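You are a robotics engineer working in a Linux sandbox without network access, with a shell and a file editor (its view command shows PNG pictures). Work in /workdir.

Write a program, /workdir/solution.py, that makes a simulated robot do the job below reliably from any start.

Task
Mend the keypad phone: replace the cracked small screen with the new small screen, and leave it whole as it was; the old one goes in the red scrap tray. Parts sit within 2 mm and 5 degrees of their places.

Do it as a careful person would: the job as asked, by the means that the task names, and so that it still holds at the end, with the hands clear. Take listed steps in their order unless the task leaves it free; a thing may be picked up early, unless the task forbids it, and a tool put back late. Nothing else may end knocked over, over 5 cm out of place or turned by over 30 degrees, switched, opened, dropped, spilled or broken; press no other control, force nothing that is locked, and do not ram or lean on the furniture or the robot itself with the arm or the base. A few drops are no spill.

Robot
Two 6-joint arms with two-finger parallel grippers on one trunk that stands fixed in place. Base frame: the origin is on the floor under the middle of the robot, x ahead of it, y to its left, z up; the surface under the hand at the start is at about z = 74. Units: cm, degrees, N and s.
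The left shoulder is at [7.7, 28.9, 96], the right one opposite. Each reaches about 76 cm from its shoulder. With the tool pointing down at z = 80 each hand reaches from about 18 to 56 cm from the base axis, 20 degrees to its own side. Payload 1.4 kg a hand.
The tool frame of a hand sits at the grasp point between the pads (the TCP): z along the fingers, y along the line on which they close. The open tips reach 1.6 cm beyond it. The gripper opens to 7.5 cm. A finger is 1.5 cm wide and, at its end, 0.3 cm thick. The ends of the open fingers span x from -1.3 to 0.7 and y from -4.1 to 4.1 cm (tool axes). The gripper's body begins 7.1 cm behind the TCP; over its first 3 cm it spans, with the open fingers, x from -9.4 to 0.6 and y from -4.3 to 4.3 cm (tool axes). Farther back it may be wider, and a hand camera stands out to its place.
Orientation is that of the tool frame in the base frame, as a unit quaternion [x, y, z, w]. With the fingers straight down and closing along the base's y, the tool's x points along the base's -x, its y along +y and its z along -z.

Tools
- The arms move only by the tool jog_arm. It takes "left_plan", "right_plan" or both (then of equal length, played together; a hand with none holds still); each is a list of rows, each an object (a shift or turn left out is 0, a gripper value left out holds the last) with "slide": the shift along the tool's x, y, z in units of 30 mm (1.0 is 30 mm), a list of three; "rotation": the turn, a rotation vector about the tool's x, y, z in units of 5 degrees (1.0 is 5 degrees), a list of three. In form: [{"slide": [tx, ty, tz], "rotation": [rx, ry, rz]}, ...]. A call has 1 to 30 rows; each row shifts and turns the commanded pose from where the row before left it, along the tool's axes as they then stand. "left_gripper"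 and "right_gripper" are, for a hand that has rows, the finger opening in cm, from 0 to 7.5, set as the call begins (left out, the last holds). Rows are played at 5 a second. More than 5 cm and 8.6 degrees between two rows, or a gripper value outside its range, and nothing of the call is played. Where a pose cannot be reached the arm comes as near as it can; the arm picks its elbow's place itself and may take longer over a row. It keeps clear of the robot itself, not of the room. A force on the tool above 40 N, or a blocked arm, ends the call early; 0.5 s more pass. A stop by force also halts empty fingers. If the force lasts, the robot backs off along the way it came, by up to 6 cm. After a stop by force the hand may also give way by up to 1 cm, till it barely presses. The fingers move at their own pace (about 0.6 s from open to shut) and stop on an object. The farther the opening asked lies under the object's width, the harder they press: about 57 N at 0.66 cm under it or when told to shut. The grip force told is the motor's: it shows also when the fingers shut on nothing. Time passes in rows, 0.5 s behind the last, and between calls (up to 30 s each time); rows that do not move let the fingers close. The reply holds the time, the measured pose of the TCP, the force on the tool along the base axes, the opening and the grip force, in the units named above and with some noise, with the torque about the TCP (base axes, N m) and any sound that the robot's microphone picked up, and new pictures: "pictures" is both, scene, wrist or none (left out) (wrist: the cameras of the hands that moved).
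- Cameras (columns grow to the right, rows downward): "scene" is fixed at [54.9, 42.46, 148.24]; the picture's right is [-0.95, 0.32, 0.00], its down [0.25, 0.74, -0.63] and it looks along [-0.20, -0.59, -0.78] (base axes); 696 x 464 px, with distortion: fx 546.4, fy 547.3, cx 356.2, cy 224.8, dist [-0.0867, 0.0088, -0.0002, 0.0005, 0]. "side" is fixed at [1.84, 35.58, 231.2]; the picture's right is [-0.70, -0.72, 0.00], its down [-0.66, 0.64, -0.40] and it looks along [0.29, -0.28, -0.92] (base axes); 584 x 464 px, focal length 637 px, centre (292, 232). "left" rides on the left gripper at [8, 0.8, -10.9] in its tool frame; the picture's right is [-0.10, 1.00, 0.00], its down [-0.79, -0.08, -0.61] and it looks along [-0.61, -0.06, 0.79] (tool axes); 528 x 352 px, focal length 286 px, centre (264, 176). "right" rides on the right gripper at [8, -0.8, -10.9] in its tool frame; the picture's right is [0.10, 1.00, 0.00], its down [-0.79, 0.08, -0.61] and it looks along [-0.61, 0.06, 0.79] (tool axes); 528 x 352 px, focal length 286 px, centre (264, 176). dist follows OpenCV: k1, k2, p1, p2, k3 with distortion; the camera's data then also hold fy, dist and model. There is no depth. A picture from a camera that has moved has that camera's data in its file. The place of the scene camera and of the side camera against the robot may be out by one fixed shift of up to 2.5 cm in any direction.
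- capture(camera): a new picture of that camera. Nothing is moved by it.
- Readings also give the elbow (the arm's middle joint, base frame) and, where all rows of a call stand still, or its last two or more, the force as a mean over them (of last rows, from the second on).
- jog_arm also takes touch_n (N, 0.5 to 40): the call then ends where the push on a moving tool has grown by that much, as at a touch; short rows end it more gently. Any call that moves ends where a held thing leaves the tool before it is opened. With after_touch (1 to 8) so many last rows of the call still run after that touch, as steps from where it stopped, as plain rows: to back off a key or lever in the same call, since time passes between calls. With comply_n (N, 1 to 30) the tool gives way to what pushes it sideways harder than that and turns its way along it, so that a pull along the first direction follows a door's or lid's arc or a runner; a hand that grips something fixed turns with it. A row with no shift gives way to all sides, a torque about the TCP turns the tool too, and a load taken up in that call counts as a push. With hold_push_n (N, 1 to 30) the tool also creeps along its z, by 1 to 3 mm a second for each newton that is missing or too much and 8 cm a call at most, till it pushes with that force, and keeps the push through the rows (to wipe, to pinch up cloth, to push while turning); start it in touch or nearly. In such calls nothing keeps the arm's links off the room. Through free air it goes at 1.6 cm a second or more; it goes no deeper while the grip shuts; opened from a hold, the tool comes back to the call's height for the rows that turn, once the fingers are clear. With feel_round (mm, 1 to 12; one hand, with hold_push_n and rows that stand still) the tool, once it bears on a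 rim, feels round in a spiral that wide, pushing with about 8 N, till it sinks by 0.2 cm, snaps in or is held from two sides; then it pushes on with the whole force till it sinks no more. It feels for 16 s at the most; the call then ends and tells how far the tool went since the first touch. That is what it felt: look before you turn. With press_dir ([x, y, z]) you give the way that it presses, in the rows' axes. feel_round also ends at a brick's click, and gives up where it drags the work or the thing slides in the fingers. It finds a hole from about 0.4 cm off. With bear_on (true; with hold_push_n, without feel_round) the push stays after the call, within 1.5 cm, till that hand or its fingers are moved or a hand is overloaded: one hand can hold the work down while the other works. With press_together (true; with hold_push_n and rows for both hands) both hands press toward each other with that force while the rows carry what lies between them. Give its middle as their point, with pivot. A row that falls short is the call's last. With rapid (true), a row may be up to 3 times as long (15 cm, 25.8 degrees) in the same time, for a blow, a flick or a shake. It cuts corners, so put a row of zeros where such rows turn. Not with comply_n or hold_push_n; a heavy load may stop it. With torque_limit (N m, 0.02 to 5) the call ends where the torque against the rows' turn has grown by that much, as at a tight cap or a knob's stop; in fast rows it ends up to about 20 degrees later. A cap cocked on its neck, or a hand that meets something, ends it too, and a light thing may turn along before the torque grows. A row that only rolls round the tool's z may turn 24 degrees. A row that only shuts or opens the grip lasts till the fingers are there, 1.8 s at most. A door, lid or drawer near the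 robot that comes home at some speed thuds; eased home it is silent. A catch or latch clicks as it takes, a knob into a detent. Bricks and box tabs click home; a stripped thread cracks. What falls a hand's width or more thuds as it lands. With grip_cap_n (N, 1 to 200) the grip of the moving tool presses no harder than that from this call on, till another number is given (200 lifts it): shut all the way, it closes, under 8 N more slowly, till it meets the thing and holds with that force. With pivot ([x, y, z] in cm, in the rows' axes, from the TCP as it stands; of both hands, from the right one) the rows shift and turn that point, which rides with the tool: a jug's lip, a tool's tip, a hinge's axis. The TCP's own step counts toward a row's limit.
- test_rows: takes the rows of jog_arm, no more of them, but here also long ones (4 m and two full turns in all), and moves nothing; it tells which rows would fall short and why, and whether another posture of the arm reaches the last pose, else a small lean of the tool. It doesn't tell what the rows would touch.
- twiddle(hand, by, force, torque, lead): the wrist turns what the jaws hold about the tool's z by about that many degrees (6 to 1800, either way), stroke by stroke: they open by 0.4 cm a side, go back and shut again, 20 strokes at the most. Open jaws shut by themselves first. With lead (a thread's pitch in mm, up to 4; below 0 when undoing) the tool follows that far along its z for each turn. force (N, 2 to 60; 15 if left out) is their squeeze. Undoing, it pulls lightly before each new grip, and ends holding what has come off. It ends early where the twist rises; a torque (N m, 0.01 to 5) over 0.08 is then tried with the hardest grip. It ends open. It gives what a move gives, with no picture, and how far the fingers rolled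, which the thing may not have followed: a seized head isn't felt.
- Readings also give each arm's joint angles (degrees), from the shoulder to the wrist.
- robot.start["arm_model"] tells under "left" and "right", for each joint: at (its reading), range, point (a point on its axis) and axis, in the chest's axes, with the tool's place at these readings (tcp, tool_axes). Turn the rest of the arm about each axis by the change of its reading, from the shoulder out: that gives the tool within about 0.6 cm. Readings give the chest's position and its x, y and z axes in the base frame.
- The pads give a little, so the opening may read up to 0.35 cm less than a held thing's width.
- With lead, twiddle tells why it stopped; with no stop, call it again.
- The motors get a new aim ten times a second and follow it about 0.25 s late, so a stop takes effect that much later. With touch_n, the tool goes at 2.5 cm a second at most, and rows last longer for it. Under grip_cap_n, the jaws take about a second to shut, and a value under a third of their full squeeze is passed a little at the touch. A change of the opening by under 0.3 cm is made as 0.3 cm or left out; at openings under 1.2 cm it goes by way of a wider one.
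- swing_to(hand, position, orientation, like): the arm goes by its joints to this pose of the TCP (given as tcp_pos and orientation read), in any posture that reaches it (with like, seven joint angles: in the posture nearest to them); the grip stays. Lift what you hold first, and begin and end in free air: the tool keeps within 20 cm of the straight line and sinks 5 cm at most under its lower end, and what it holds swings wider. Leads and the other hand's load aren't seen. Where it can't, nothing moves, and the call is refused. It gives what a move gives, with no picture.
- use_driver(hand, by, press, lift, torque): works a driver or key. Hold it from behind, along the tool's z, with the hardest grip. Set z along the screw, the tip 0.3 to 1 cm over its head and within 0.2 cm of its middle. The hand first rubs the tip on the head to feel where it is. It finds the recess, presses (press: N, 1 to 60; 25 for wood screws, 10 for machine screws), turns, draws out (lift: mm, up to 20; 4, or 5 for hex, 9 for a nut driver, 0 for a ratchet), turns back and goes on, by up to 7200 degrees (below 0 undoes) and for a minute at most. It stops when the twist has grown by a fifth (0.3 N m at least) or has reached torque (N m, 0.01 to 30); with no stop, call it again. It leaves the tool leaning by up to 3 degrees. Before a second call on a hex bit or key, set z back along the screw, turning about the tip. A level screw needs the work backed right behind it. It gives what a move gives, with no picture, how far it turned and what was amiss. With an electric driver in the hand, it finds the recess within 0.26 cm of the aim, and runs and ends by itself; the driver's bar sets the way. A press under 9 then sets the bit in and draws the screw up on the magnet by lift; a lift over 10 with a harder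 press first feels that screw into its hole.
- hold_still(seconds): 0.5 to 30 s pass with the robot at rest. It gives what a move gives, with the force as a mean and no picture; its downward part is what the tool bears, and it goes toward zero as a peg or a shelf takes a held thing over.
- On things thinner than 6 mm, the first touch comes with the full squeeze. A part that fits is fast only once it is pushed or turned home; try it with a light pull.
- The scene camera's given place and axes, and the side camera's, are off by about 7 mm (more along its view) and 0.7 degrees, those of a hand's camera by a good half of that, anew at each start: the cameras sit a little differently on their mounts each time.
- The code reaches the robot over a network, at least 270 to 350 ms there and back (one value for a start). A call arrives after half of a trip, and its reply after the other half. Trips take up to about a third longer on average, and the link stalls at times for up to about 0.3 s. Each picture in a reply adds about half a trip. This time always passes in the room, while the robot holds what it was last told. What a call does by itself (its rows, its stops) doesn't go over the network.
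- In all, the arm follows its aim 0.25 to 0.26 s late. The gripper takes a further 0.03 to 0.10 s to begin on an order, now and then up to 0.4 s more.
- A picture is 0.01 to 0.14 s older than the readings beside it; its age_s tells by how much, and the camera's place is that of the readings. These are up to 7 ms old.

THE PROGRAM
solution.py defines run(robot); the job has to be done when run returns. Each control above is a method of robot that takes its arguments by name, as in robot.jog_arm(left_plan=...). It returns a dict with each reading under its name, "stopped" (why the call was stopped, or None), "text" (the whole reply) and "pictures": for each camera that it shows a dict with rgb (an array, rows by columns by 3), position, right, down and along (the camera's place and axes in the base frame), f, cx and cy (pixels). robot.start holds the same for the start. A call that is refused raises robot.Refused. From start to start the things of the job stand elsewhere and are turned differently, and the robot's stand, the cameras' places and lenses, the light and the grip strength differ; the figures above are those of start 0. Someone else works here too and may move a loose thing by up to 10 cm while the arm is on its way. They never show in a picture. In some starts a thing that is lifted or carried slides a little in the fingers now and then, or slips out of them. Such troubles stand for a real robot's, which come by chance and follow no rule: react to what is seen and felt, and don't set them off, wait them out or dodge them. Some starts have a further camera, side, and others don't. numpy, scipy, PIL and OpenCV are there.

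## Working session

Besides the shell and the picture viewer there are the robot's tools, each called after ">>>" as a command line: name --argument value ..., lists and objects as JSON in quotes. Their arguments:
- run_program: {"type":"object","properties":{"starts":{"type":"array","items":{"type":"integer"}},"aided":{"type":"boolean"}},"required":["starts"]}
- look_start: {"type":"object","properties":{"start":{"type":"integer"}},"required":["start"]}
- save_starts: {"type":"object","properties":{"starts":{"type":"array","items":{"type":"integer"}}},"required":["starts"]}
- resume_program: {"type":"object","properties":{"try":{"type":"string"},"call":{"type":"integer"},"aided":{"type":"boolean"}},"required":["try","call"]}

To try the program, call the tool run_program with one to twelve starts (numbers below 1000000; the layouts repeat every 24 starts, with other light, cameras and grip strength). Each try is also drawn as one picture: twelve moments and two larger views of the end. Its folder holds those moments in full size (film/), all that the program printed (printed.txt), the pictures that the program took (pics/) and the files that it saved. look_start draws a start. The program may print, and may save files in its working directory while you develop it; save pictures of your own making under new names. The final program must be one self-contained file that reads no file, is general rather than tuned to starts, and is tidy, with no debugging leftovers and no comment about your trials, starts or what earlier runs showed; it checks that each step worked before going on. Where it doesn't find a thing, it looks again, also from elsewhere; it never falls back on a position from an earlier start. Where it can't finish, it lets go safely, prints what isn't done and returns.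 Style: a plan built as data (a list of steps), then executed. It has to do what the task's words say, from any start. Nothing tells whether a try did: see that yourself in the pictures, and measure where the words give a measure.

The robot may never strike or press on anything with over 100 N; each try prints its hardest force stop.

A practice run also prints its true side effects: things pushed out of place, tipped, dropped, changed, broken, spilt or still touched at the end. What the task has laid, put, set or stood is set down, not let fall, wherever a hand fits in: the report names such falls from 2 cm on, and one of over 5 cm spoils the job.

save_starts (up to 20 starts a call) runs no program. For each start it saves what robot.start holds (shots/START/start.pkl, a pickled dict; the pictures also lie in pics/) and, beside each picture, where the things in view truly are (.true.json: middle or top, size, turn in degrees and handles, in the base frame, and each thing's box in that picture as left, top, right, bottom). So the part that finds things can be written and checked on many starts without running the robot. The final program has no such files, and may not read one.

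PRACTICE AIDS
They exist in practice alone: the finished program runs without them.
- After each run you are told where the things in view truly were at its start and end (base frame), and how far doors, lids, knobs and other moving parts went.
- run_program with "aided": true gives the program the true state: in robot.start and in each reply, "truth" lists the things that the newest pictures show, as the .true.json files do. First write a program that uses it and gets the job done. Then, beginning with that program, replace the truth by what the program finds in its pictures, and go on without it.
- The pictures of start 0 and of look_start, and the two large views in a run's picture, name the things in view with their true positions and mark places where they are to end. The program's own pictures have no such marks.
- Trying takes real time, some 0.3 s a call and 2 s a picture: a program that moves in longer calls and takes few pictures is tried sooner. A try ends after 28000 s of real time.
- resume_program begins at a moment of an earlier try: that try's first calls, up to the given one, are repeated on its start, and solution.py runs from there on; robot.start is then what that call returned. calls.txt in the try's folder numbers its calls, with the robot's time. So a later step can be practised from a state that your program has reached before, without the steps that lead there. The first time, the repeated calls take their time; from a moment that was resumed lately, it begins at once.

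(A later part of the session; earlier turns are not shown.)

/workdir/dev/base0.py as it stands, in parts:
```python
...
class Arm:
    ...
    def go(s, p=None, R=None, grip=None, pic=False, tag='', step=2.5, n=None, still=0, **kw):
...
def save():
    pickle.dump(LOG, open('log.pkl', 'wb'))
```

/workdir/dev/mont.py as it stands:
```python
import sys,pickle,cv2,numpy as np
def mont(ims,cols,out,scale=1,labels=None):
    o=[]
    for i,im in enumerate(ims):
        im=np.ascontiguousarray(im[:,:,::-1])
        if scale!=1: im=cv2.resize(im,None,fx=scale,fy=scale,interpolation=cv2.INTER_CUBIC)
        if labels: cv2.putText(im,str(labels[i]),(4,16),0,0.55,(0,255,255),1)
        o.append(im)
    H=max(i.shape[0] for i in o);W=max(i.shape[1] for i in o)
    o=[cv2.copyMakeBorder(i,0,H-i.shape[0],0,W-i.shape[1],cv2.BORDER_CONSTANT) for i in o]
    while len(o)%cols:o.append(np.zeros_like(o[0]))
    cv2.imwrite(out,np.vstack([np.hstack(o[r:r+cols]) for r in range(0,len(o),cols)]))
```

View /workdir/pics/a.png

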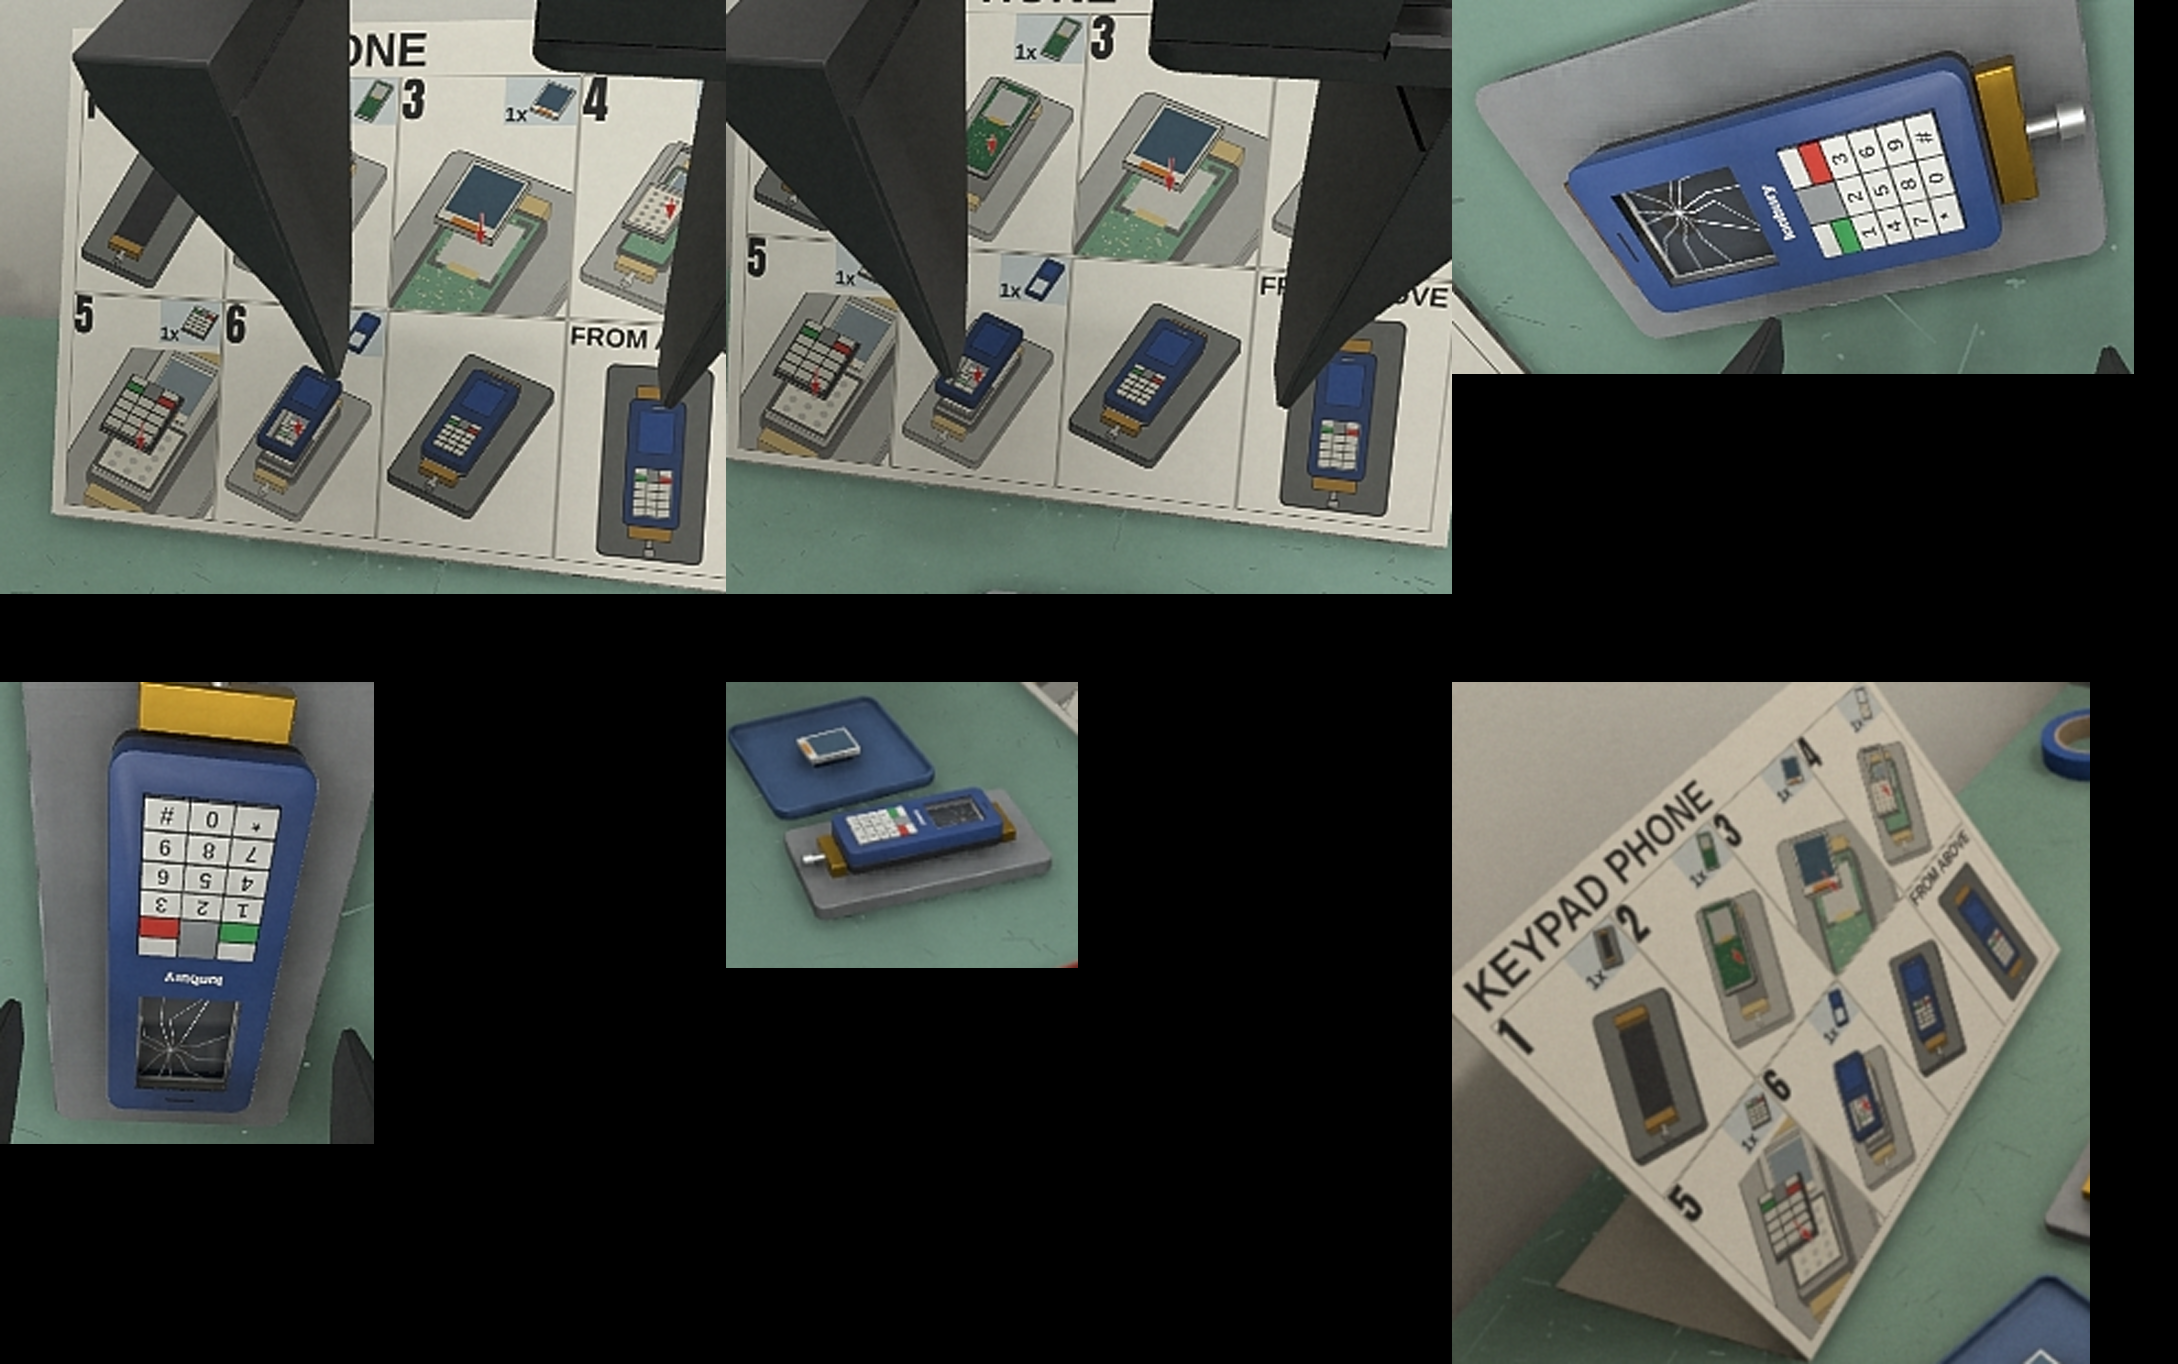

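```bash
cd /workdir && cat > dev/kin.py <<'E'
import numpy as np
from scipy.spatial.transform import Rotation as Rot
DOWN = np.diag([-1.0, 1.0, -1.0])
def rz(d): return Rot.from_euler('z', d, degrees=True).as_matrix()
def ry(d): return Rot.from_euler('y', d, degrees=True).as_matrix()
def rx(d): return Rot.from_euler('x', d, degrees=True).as_matrix()
def pose(p=(0,0,0), R=np.eye(3)):
    T=np.eye(4);T[:3,:3]=R;T[:3,3]=p;return T
class Kin:
    def __init__(s,start,side):
        m=start['arm_model'][side]
        s.idx=[i for i,a in enumerate(m['axis']) if np.linalg.norm(a)>0.5]
        C=pose(start['chest position'],np.array(start['chest axes']).T)
        s.ax=np.array(m['axis'])[s.idx]@C[:3,:3].T; s.ax/=np.linalg.norm(s.ax,axis=1)[:,None]
        s.pt=np.array(m['point'])[s.idx]@C[:3,:3].T+C[:3,3]
        s.q0=np.array(m['at'])[s.idx]; s.rng=np.array(m['range'])[s.idx]
        s.T0=C@pose(m['tcp'],Rot.from_matrix(np.array(m['tool_axes']).T).as_matrix())
    def fk(s,q,jac=False):
        T=np.eye(4);A=[];P=[]
        Rs=Rot.from_rotvec(s.ax*np.radians(q-s.q0)[:,None]).as_matrix()
        for a,p,R in zip(s.ax,s.pt,Rs):
            A.append(T[:3,:3]@a);P.append(T[:3,:3]@p+T[:3,3])
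            T=T@pose(p-R@p,R)
        T=T@s.T0
        if not jac:return T
        A=np.array(A);P=np.array(P)
        return T,np.vstack([np.cross(A,T[:3,3]-P).T*np.pi/180,A.T])
    def ik(s,T,q=None):
        q=(s.q0 if q is None else q).copy()
        for i in range(60):
            F,J=s.fk(q,True)
            e=np.r_[T[:3,3]-F[:3,3],Rot.from_matrix(T[:3,:3]@F[:3,:3].T).as_rotvec(degrees=True)]
            if np.abs(e).max()<1e-4:return q
            d=np.linalg.solve(J.T@J+1e-5*np.eye(6),J.T@e)
            q+=d*min(1,15/np.abs(d).max()); q[2]=max(q[2],15)
        return None
E
python3 -c "
import sys;sys.path.insert(0,'dev')
from kin import *
import pickle
np.set_printoptions(precision=0,suppress=True,linewidth=200)
s=pickle.load(open('shots/0/start.pkl','rb'))
K={a:Kin(s,a) for a in ('left','right')}
for side,(x,y) in [('right',(51,-6)),('left',(51,-6)),('left',(51,4)),('left',(51,9)),('left',(51,14)),('left',(56,14))]:
  for dx in (2.6,0):
   for z in (76.8,82):
    o=[]
    for pitch in (10,15,20,25,30,35,40):
        R=ry(-pitch)@DOWN
        q=K[side].ik(pose(np.array([x+dx,y,z])-1.6*R[:,2],R))
        o.append('   -   ' if q is None else '%3.0f/%3.0f'%(q[2],q[3]))
    print(side,x,y,dx,z,' '.join(o))
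"
```

```text
right 51 -6 2.6 76.8    -     46/ 54  59/ 43  70/ 33  78/ 24  86/ 14  93/  5
right 51 -6 2.6 82    -     37/ 65  53/ 52  65/ 42  74/ 32  83/ 23  90/ 14
right 51 -6 0 76.8  48/ 58  61/ 47  71/ 38  79/ 29  87/ 20  94/ 11 100/  2
right 51 -6 0 82  39/ 68  55/ 56  66/ 47  75/ 38  83/ 29  90/ 20  97/ 12
left 51 -6 2.6 76.8    -       -       -       -     34/ 49  49/ 36  60/ 26
left 51 -6 2.6 82    -       -       -       -       -     43/ 45  56/ 34
left 51 -6 0 76.8    -       -       -     36/ 53  51/ 41  61/ 31  69/ 22
left 51 -6 0 82    -       -       -     19/ 67  44/ 50  56/ 40  65/ 30
left 51 4 2.6 76.8    -     37/ 59  53/ 46  65/ 36  74/ 26  82/ 17  89/  8
left 51 4 2.6 82    -     21/ 73  46/ 56  59/ 45  70/ 35  78/ 26  86/ 17
left 51 4 0 76.8  40/ 62  55/ 50  66/ 40  75/ 31  83/ 22  90/ 14  96/  5
left 51 4 0 82  27/ 74  48/ 60  60/ 49  70/ 40  79/ 31  86/ 23  93/ 14
left 51 9 2.6 76.8  39/ 62  55/ 49  67/ 39  76/ 29  84/ 20  92/ 11  98/  2
left 51 9 2.6 82  26/ 74  48/ 59  61/ 48  72/ 38  80/ 29  88/ 20  95/ 11
left 51 9 0 76.8  57/ 53  68/ 43  77/ 34  85/ 25  93/ 16  99/  8 105/ -1
left 51 9 0 82  50/ 63  63/ 52  73/ 43  81/ 34  89/ 26  96/ 17 102/  8
left 51 14 2.6 76.8  53/ 55  66/ 44  76/ 34  84/ 25  92/ 15  99/  6 105/ -3
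left 51 14 2.6 82  46/ 64  60/ 53  71/ 43  80/ 33  88/ 24  96/ 15 103/  6
left 51 14 0 76.8  67/ 48  77/ 39  85/ 30  93/ 21 100/ 12 107/  3 112/ -6
left 51 14 0 82  62/ 57  72/ 48  81/ 39  89/ 30  97/ 21 103/ 13 110/  4
left 56 14 2.6 76.8    -     30/ 61  51/ 46  64/ 34  74/ 24  83/ 13  90/  4
left 56 14 2.6 82    -       -     43/ 55  58/ 43  70/ 32  79/ 22  87/ 12
left 56 14 0 76.8  34/ 64  53/ 50  65/ 39  75/ 29  84/ 19  92/  9  98/ -0
left 56 14 0 82    -     45/ 60  60/ 48  71/ 37  80/ 28  88/ 18  96/  9
```

```bash
cd /workdir && cat > dev/e2.py <<'E'
def run(robot):
    a = Arm(robot, 'right')
    l = Arm(robot, 'left')
    P = ry(-20) @ DOWN
    try:
        l.go([30, 25, 100], DOWN)
        a.go([42, -6, 92], DOWN, grip=0, pic=True, tag='hi')
        a.go([48, -6, 90], P, pic=True, tag='hi')
        a.go([51, -6, 85], P, grip=6.5, pic=True, tag='mid')
        a.go([51, -6, 81], P, pic=True, tag='low')
        p = np.array([51, -6, 81.])
        for k in range(3):
            for d in (0.1, 0.1, 0.1, 0.3, -0.1, -0.1, -0.1, -0.1, -0.2):
                p[k] += d
                a.go(p, P, pic=True, tag='s%d%+.1f' % (k, d))
        for i in range(2):
            a.go(p, P, pic=True, tag='stay')
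        a.go([53, -6, 81.5], P, pic=True, tag='far')
        a.go([47, -6, 81.5], P, pic=True, tag='near')
        a.go([49, -6, 82], rz(30) @ P, pic=True, tag='y30')
        a.go([50, -4, 81], rz(60) @ ry(-8) @ DOWN, pic=True, tag='y60')
        a.go([50, -4, 81], rz(90) @ DOWN, pic=True, tag='y90')
        a.go([49, -6, 82], rz(-30) @ P, pic=True, tag='y-30')
        a.go([47, -8, 82], rz(-55) @ P, pic=True, tag='y-55')
        a.go([45, -6, 84], ry(-10) @ DOWN, pic=True, tag='p10')
        a.go([40, -6, 80], ry(-20) @ DOWN, pic=True, tag='back', grip=4)
        for w in (7.5, 5, 2, 1, 0):
            a.go(grip=w, still=3, pic=True, tag='w%g' % w)
        a.go([38, -4, 84], ry(-20) @ DOWN, grip=4)
        l.go([36, 14, 92], rz(-45) @ DOWN)
        l.go([36, 7, 86], rz(-90) @ ry(-25) @ DOWN, grip=7.5, pic=True, tag='fing')
        l.go([37, 3, 82], rz(-90) @ ry(-35) @ DOWN, grip=7.5, pic='both', tag='fing')
    finally:
        save()
E
cat dev/base0.py dev/e2.py > solution.py
```

```text
(no output)
```

>>> run_program --starts '[0]' --aided true

```text
start 0: the program ran to its end; ended at 87 s after 52 calls; force stops 0; side effects: none; picture: runs/004_start0/film.png
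truly, at the start (base frame, cm): new small screen middle [45.9, 14.4, 75.3], turned -119.0 degrees; steel carrier middle [51.0, -6.0, 76.9], turned -90.0 degrees; keypad middle [48.4, -6.0, 77.4], turned -90.0 degrees; keypad phone body middle [51.0, -6.0, 76.3], turned -90.0 degrees; blue phone cover middle [51.0, -6.0, 77.0], turned -90.0 degrees; cracked small screen middle [53.6, -6.0, 76.8], turned -90.0 degrees; red scrap tray top [51.7, -27.1, 74.4], turned -114.0 degrees; blue parts tray middle [45.9, 14.4, 74.5], turned -119.0 degrees; red scrap tray middle [51.7, -27.1, 74.5], turned -114.0 degrees; phone clamp middle [51.0, -6.0, 75.2], turned -90.0 degrees
truly, at the end (base frame, cm): new small screen middle [45.9, 14.4, 75.3], turned -119.0 degrees; steel carrier middle [51.0, -6.0, 76.9], turned -90.0 degrees; keypad middle [48.4, -6.0, 77.4], turned -91.0 degrees; keypad phone body middle [51.0, -6.0, 76.3], turned -90.0 degrees; blue phone cover middle [51.0, -6.0, 77.0], turned -90.0 degrees; cracked small screen middle [53.6, -6.0, 76.8], turned -90.0 degrees; red scrap tray top [51.7, -27.1, 74.4], turned -114.0 degrees; phone clamp middle [51.0, -6.0, 75.2], turned -90.0 degrees; blue parts tray middle [45.9, 14.4, 74.5], turned -119.0 degrees; red scrap tray middle [51.7, -27.1, 74.5], turned -114.0 degrees; keypad phone leaflet middle [75.8, -4.4, 87.3], turned -93.0 degrees
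-0.4  0.4 -0.3] F [-1.5 -1.4 -0.6] w 6.51 0.0 None
s2-0.1 right t 42.5 cmd [51.  -6.  81.2] err [-0.03 -0.15 -0.02] [-0.4  0.2 -0.4] F [-0.9 -0.4  1.2] w 6.51 0.0 None
s2-0.2 right t 43.8 cmd [51. -6. 81.] err [-0.04 -0.11  0.06] [-0.4  0.2 -0.3] F [ 0.3 -0.1  0.4] w 6.51 0.2 None
stay right t 45.0 cmd [51. -6. 81.] err [-0.04 -0.11  0.06] [-0.4  0.3 -0.4] F [0.8 0.5 0.3] w 6.51 0.0 None
stay right t 46.3 cmd [51. -6. 81.] err [-0.04 -0.11  0.06] [-0.4  0.3 -0.4] F [-0.9 -0.1  0.3] w 6.51 0.1 None
far right t 47.5 cmd [53.  -6.  81.5] err [-0.04 -0.04  0.01] [-0.2 -0.  -0.4] F [-4.3 -2.3 -0.3] w 6.51 0.1 None
near right t 49.2 cmd [47.  -6.  81.5] err [ 0.12 -0.18 -0.27] [-0.3  0.5 -0.1] F [ 1.9  0.7 -1.2] w 6.51 0.0 None
y30 right t 51.3 cmd [49. -6. 82.] err [ 0.07 -0.05  0.09] [-0.1 -0.3 -0.4] F [-0.6 -0.7  0. ] w 6.51 0.1 None
y60 right t 53.5 cmd [50. -4. 81.] err [ 0.24 -0.04  0.05] [ 0.3 -0.5 -0.1] F [-2.5 -1.6  0.6] w 6.51 0.0 None
y90 right t 55.8 cmd [50. -4. 81.] err [ 1.24  0.81 -0.6 ] [ 3.3 -4.8 -4.8] F [-26.4 -16.3  11.7] w 6.58 5.1 None
y-30 right t 61.9 cmd [49. -6. 82.] err [ 0.57  0.62 -1.61] [ 2.5 -3.6 -5.4] F [ 1.4  2.5 -1. ] w 6.51 0.1 None
y-55 right t 63.9 cmd [47. -8. 82.] err [ 0.41  0.87 -1.68] [ 2.5 -3.8 -5.7] F [-1.5 -0.4  0.4] w 6.51 0.1 None
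p10 right t 67.0 cmd [45. -6. 84.] err [ 0.61  0.89 -1.78] [ 2.6 -4.  -5.9] F [-2.6 -2.5 -0.4] w 6.51 0.0 None
back right t 68.8 cmd [40. -6. 80.] err [ 0.59  1.5  -2.05] [ 2.5 -3.8 -5.6] F [ 1.3  1.8 -1.3] w 3.99 0.1 None
w7.5 right t 70.9 cmd [40. -6. 80.] err [ 0.66  1.58 -2.04] [ 2.6 -3.9 -5.6] F [ 0.2 -0.2  0.4] w 7.49 0.1 None
w5 right t 73.0 cmd [40. -6. 80.] err [ 0.65  1.59 -2.04] [ 2.6 -3.9 -5.6] F [ 0.1 -0.2 -0.5] w 5.0 0.1 None
w2 right t 75.0 cmd [40. -6. 80.] err [ 0.65  1.6  -2.04] [ 2.6 -3.9 -5.6] F [-0.8 -0.2 -0.5] w 1.99 0.0 None
w1 right t 77.1 cmd [40. -6. 80.] err [ 0.73  1.58 -2.02] [ 2.6 -3.9 -5.6] F [-0.1  1.2 -0.1] w 1.01 0.1 None
w0 right t 79.2 cmd [40. -6. 80.] err [ 0.66  1.49 -2.06] [ 2.6 -3.8 -5.7] F [ 0.1  0.6 -1.2] w 0.0 43.2 None
 right t 80.6 cmd [38. -4. 84.] err [ 0.47  1.67 -2.26] [ 2.6 -3.8 -5.6] F [ 0.6 -0.2 -0.5] w 3.99 0.1 None
 left t 83.1 cmd [36. 14. 92.] err [-0.21  0.07 -0.08] [ 0.2 -0.1  0.3] F [-2.   0.3 -0.8] w 7.49 0.0 None
fing left t 84.4 cmd [36.  7. 86.] err [-0.2   6.05  5.04] [20.7  8.3 38.2] F [ 1.4 -0.3  1. ] w 7.49 0.0 None
fing left t 86.0 cmd [37.  3. 82.] err [0.81 8.97 3.67] [20.7  8.2 38.2] F [ 1.8 -0.9  0.6] w 7.49 0.0 None
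```

```bash
cd /workdir && cut -c1-150 runs/004_start0/printed.txt | sed 's/right //; s/w 6.51.*//' | head -34; python3 -c "
import sys;sys.path.insert(0,'dev')
from mont import *
L=pickle.load(open('runs/004_start0/log.pkl','rb'))
P=[(i,l) for i,l in enumerate(L) if l['r']['pictures'] and l['tag'][0]!='s' and l['tag'] not in ('w5','w1','back','w7.5','mid')]
mont([l['r']['pictures'][l['side']]['rgb'] for i,l in P],4,'pics/a.png',0.9,[str(i)+l['tag'] for i,l in P])
for i in (37,38,50): print([t for t in L[i]['r']['text'].split('\n') if len(t)>70])
"
```

```text
 left t 1.9 cmd [ 30.  25. 100.] err [-0.18  0.09 -0.12] [ 0.2 -0.2  0.1] F [ 2.  -0.3  0.5] w 7.49 0.1 None
hi t 4.6 cmd [42. -6. 92.] err [-0.11 -0.1  -0.15] [ 0.2 -0.2  0. ] F [-3.4 -2.5 -1. ] w 0.0 43.2 None
hi t 6.5 cmd [48. -6. 90.] err [-0.19 -0.01 -0.18] [-0.1  0.4 -0.5] F [1.3 0.9 1. ] w 0.0 42.8 None
mid t 8.2 cmd [51. -6. 85.] err [-0.02  0.   -0.03] [-0.3  0.1 -0.4] F [-3.8 -2.1 -0.2] 
low t 9.6 cmd [51. -6. 81.] err [ 0.09 -0.01  0.15] [-0.3  0.1 -0.4] F [-1.2 -0.8  1.3] 
s0+0.1 t 10.9 cmd [51.1 -6.  81. ] err [ 0.06 -0.05  0.03] [-0.3  0.1 -0.4] F [-2.  -0.9 -0.4] 
s0+0.1 t 12.2 cmd [51.2 -6.  81. ] err [ 0.11 -0.05  0.13] [-0.3 -0.  -0.4] F [-1.2 -1.3  0.3] 
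s0+0.1 t 13.5 cmd [51.3 -6.  81. ] err [ 0.06 -0.03  0.1 ] [-0.3 -0.  -0.4] F [-2.4  0.6  0.8] 
s0+0.3 t 14.7 cmd [51.6 -6.  81. ] err [0.1  0.02 0.06] [-0.1 -0.1 -0.5] F [-2.  -1.8 -0.3] 
s0-0.1 t 16.0 cmd [51.5 -6.  81. ] err [ 0.15 -0.01  0.02] [-0.3 -0.  -0.5] F [ 0.7  0.  -0.6] 
s0-0.1 t 17.3 cmd [51.4 -6.  81. ] err [ 0.09 -0.06 -0.07] [-0.4  0.2 -0.4] F [ 2.2  1.3 -0.5] 
s0-0.1 t 18.5 cmd [51.3 -6.  81. ] err [-0.02 -0.05 -0.17] [-0.5  0.4 -0.3] F [1.6 1.  0.3] 
s0-0.1 t 19.8 cmd [51.2 -6.  81. ] err [ 0.04 -0.13 -0.07] [-0.5  0.4 -0.3] F [2.2 0.8 0.3] 
s0-0.2 t 21.1 cmd [51. -6. 81.] err [-0.05 -0.09 -0.11] [-0.5  0.4 -0.3] F [ 3.3  3.4 -0.2] 
s1+0.1 t 22.4 cmd [51.  -5.9 81. ] err [-0.06 -0.2  -0.15] [-0.4  0.4 -0.2] F [ 1.9  0.5 -0.8] 
s1+0.1 t 23.6 cmd [51.  -5.8 81. ] err [-0.05 -0.24 -0.14] [-0.4  0.4 -0.2] F [-0.1 -0.9 -0.1] 
s1+0.1 t 24.9 cmd [51.  -5.7 81. ] err [ 0.1  -0.19  0.  ] [-0.3  0.1 -0.2] F [-1.6 -0.6  0.2] 
s1+0.3 t 26.1 cmd [51.  -5.4 81. ] err [ 0.07 -0.11  0.08] [-0.2  0.1 -0.2] F [-1.3 -1.2  0.2] 
s1-0.1 t 27.4 cmd [51.  -5.5 81. ] err [ 0.08 -0.01  0.09] [-0.2  0.1 -0.2] F [-0.9 -0.3  0.3] 
s1-0.1 t 28.6 cmd [51.  -5.6 81. ] err [ 0.09 -0.02  0.03] [-0.3  0.2 -0.2] F [ 0.5  0.  -0.1] 
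s1-0.1 t 29.9 cmd [51.  -5.7 81. ] err [-0.05 -0.14 -0.1 ] [-0.4  0.5 -0.3] F [1.3 1.5 0.1] 
s1-0.1 t 31.1 cmd [51.  -5.8 81. ] err [ 0.01 -0.16 -0.02] [-0.4  0.4 -0.4] F [1.7 0.5 0.5] 
s1-0.2 t 32.4 cmd [51. -6. 81.] err [-0.07 -0.16 -0.1 ] [-0.5  0.4 -0.3] F [ 1.6  1.5 -1.8] 
s2+0.1 t 33.7 cmd [51.  -6.  81.1] err [-0.07 -0.1  -0.09] [-0.4  0.3 -0.3] F [ 1.5  0.8 -0.9] 
s2+0.1 t 34.9 cmd [51.  -6.  81.2] err [-0.07 -0.1  -0.19] [-0.4  0.3 -0.3] F [ 1.1  1.3 -0.6] 
s2+0.1 t 36.2 cmd [51.  -6.  81.3] err [-0.07 -0.06 -0.24] [-0.4  0.3 -0.3] F [-0.1  0.1  0.3] 
s2+0.3 t 37.4 cmd [51.  -6.  81.6] err [-0.07 -0.11 -0.19] [-0.4  0.3 -0.3] F [ 0.1 -1.1 -0.7] 
s2-0.1 t 38.6 cmd [51.  -6.  81.5] err [-0.03 -0.09 -0.14] [-0.4  0.2 -0.3] F [1.  0.9 0.2] 
s2-0.1 t 39.9 cmd [51.  -6.  81.4] err [-0.07 -0.16 -0.1 ] [-0.4  0.3 -0.3] F [ 4.4  2.5 -0.3] 
s2-0.1 t 41.2 cmd [51.  -6.  81.3] err [-0.12 -0.15 -0.1 ] [-0.4  0.4 -0.3] F [-1.5 -1.4 -0.6] 
s2-0.1 t 42.5 cmd [51.  -6.  81.2] err [-0.03 -0.15 -0.02] [-0.4  0.2 -0.4] F [-0.9 -0.4  1.2] 
s2-0.2 t 43.8 cmd [51. -6. 81.] err [-0.04 -0.11  0.06] [-0.4  0.2 -0.3] F [ 0.3 -0.1  0.4] 
stay t 45.0 cmd [51. -6. 81.] err [-0.04 -0.11  0.06] [-0.4  0.3 -0.4] F [0.8 0.5 0.3] 
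stay t 46.3 cmd [51. -6. 81.] err [-0.04 -0.11  0.06] [-0.4  0.3 -0.4] F [-0.9 -0.1  0.3] 
[]
['chest axes: [[1.0, 0.0, 0.0005], [0.0, 1.0, 0.0001], [-0.0005, -0.0001, 1.0]]']
['left hand out of reach, approached as far as the arm can: row 2 (row 2: the arm would meet the other arm; short by 0.7 cm and 4.0 degrees)']
```

View /workdir/pics/a.png

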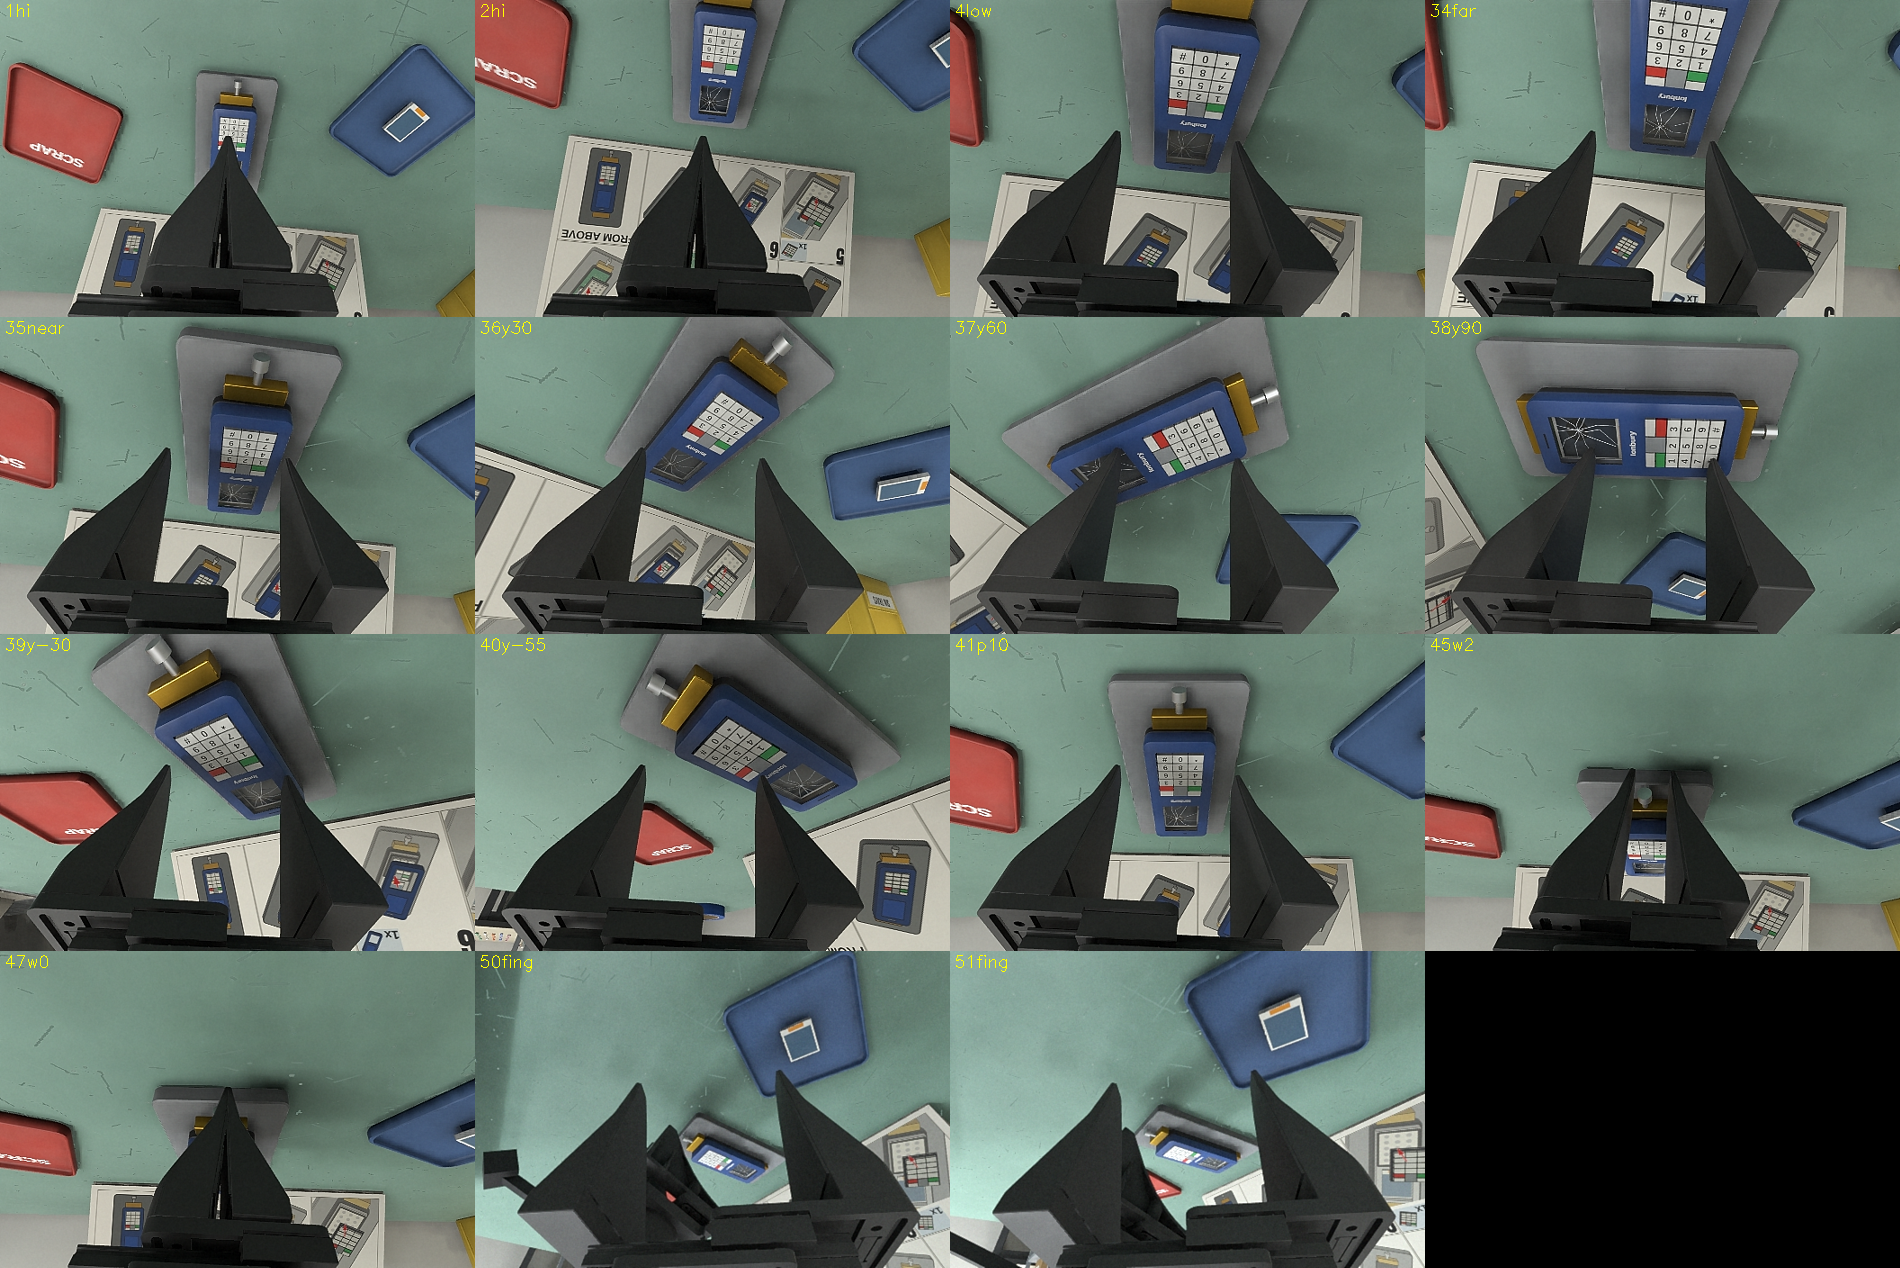

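```bash
cd /workdir && python3 -c "
import sys;sys.path.insert(0,'dev')
from mont import *
L=pickle.load(open('runs/004_start0/log.pkl','rb'))
g=lambda i:L[i]['r']['pictures'][L[i]['side']]['rgb']
mont([g(35)[0:230,150:420],g(38)[10:200,40:430],g(36)[0:200,130:410],g(39)[0:220,90:390]],2,'pics/a.png',2.6)
"
```

```text
(no output)
```

View /workdir/pics/a.png

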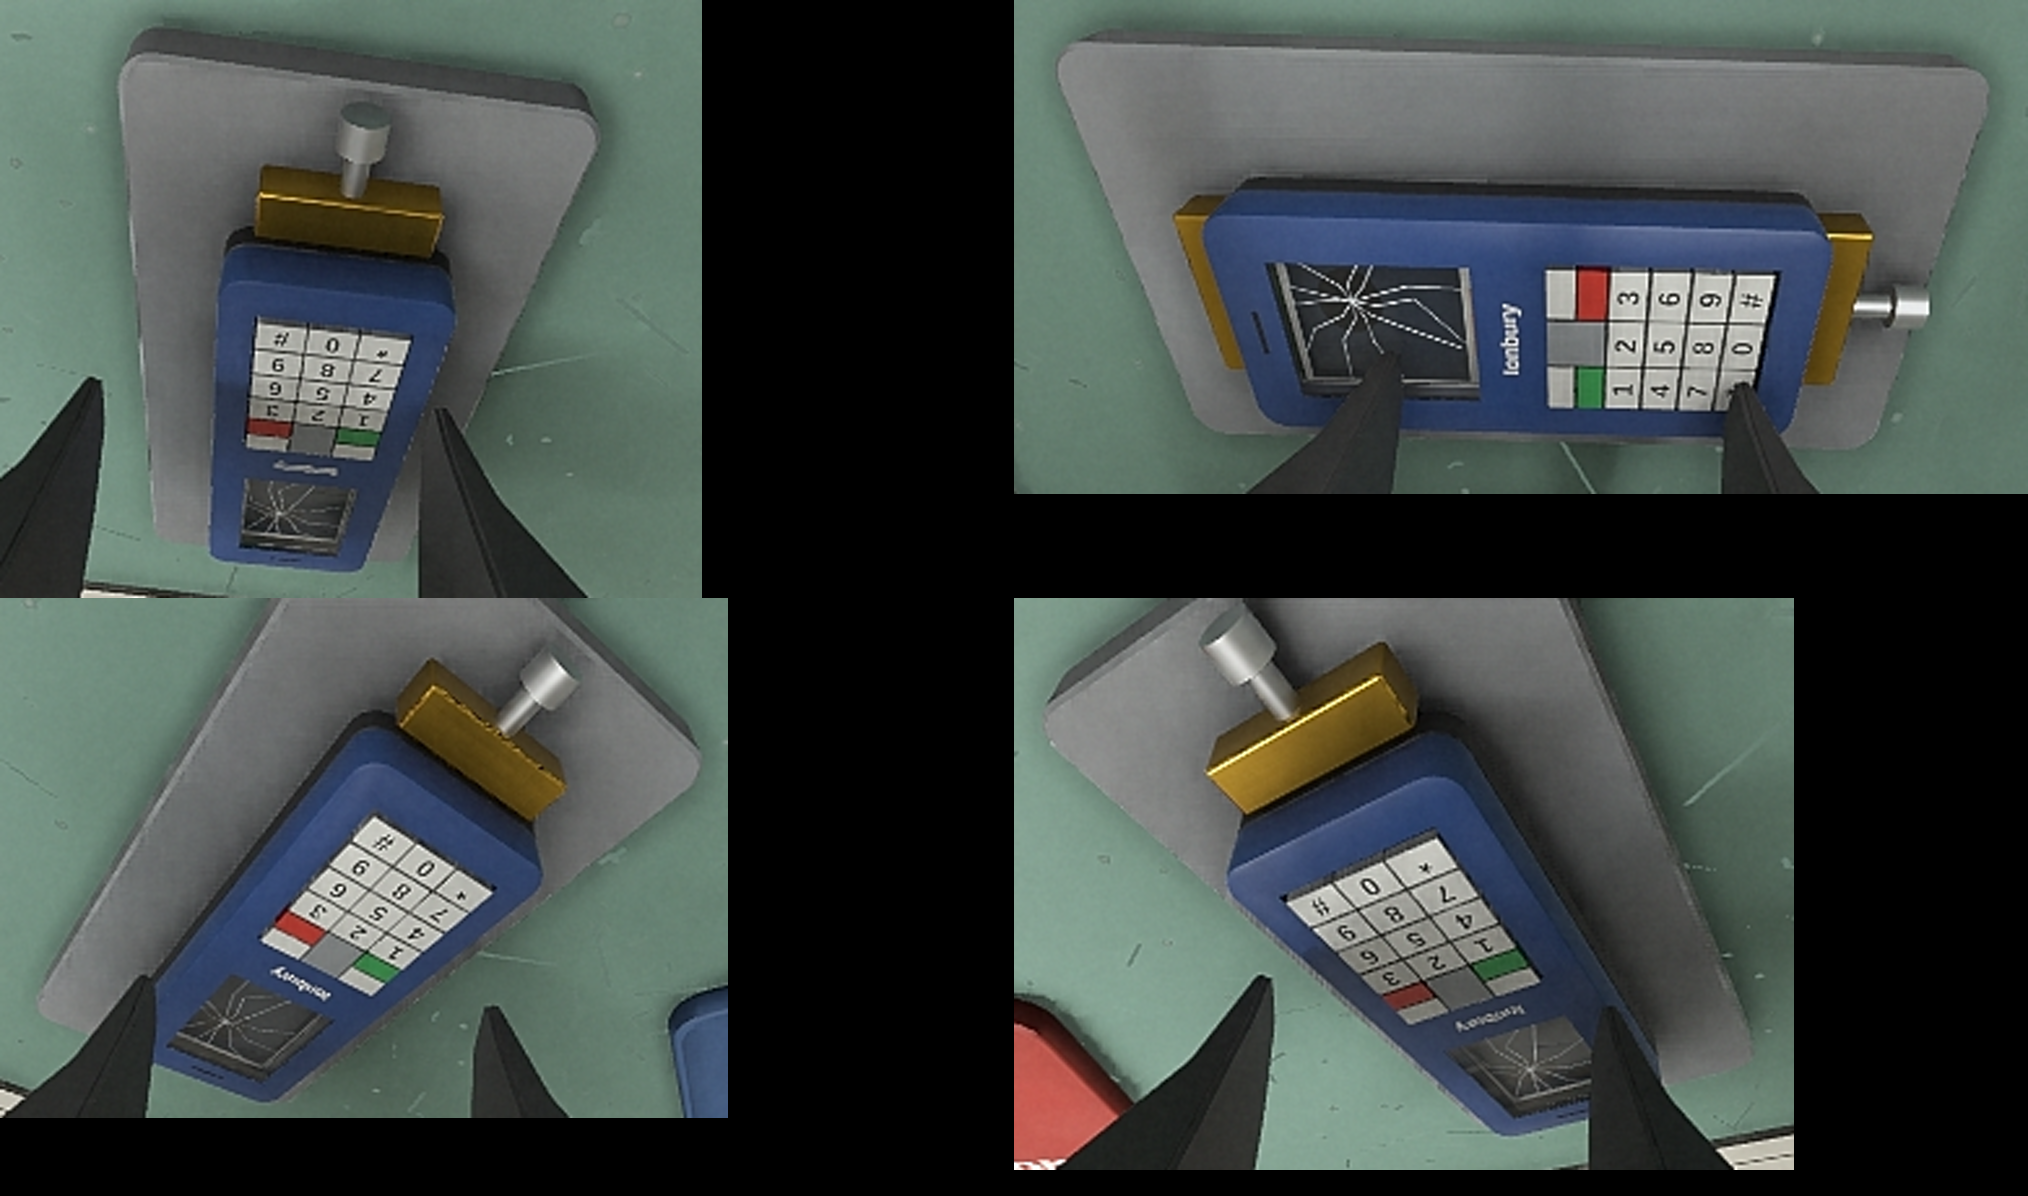

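```bash
cd /workdir && python3 -c "
import sys;sys.path.insert(0,'dev')
from mont import *
from kin import *
ims=[]
for i,side in ((5,'right'),(14,'right'),(17,'left'),(23,'left'),(13,'right'),(10,'left')):
    s=pickle.load(open(f'shots/{i}/start.pkl','rb'));c=s['pictures']['scene']
    R=Rot.from_quat(s[side+'_orientation']).as_matrix();p=np.array(s[side+'_tcp_pos'])+R@[0,4*(-1 if side=='right' else 1),-1]
    v=np.array([c['right'],c['down'],c['along']])@(p-c['position']);u=(v[:2]/v[2]*c['f']+[c['cx'],c['cy']]).astype(int)
    print(i,v[2]/c['f']*10,'mm/px',np.degrees(np.arcsin(-(p-c['position'])[2]/np.linalg.norm(v))))
    im=np.pad(c['rgb'],((80,80),(80,80),(0,0)))[u[1]:u[1]+140,u[0]:u[0]+160]
    ims.append((255*(im/255.)**0.6).astype(np.uint8))
mont(ims,3,'pics/a.png',4)
"
```

```text
5 0.9281211563814229 mm/px 28.361943947815952
14 0.9774638183513662 mm/px 43.8579937021413
17 0.9645916023667757 mm/px 41.80609257535854
23 0.8185101966836615 mm/px 44.61088085248905
13 1.23873383773365 mm/px 37.204095011305405
10 0.8722803045783044 mm/px 53.656058944965835
```

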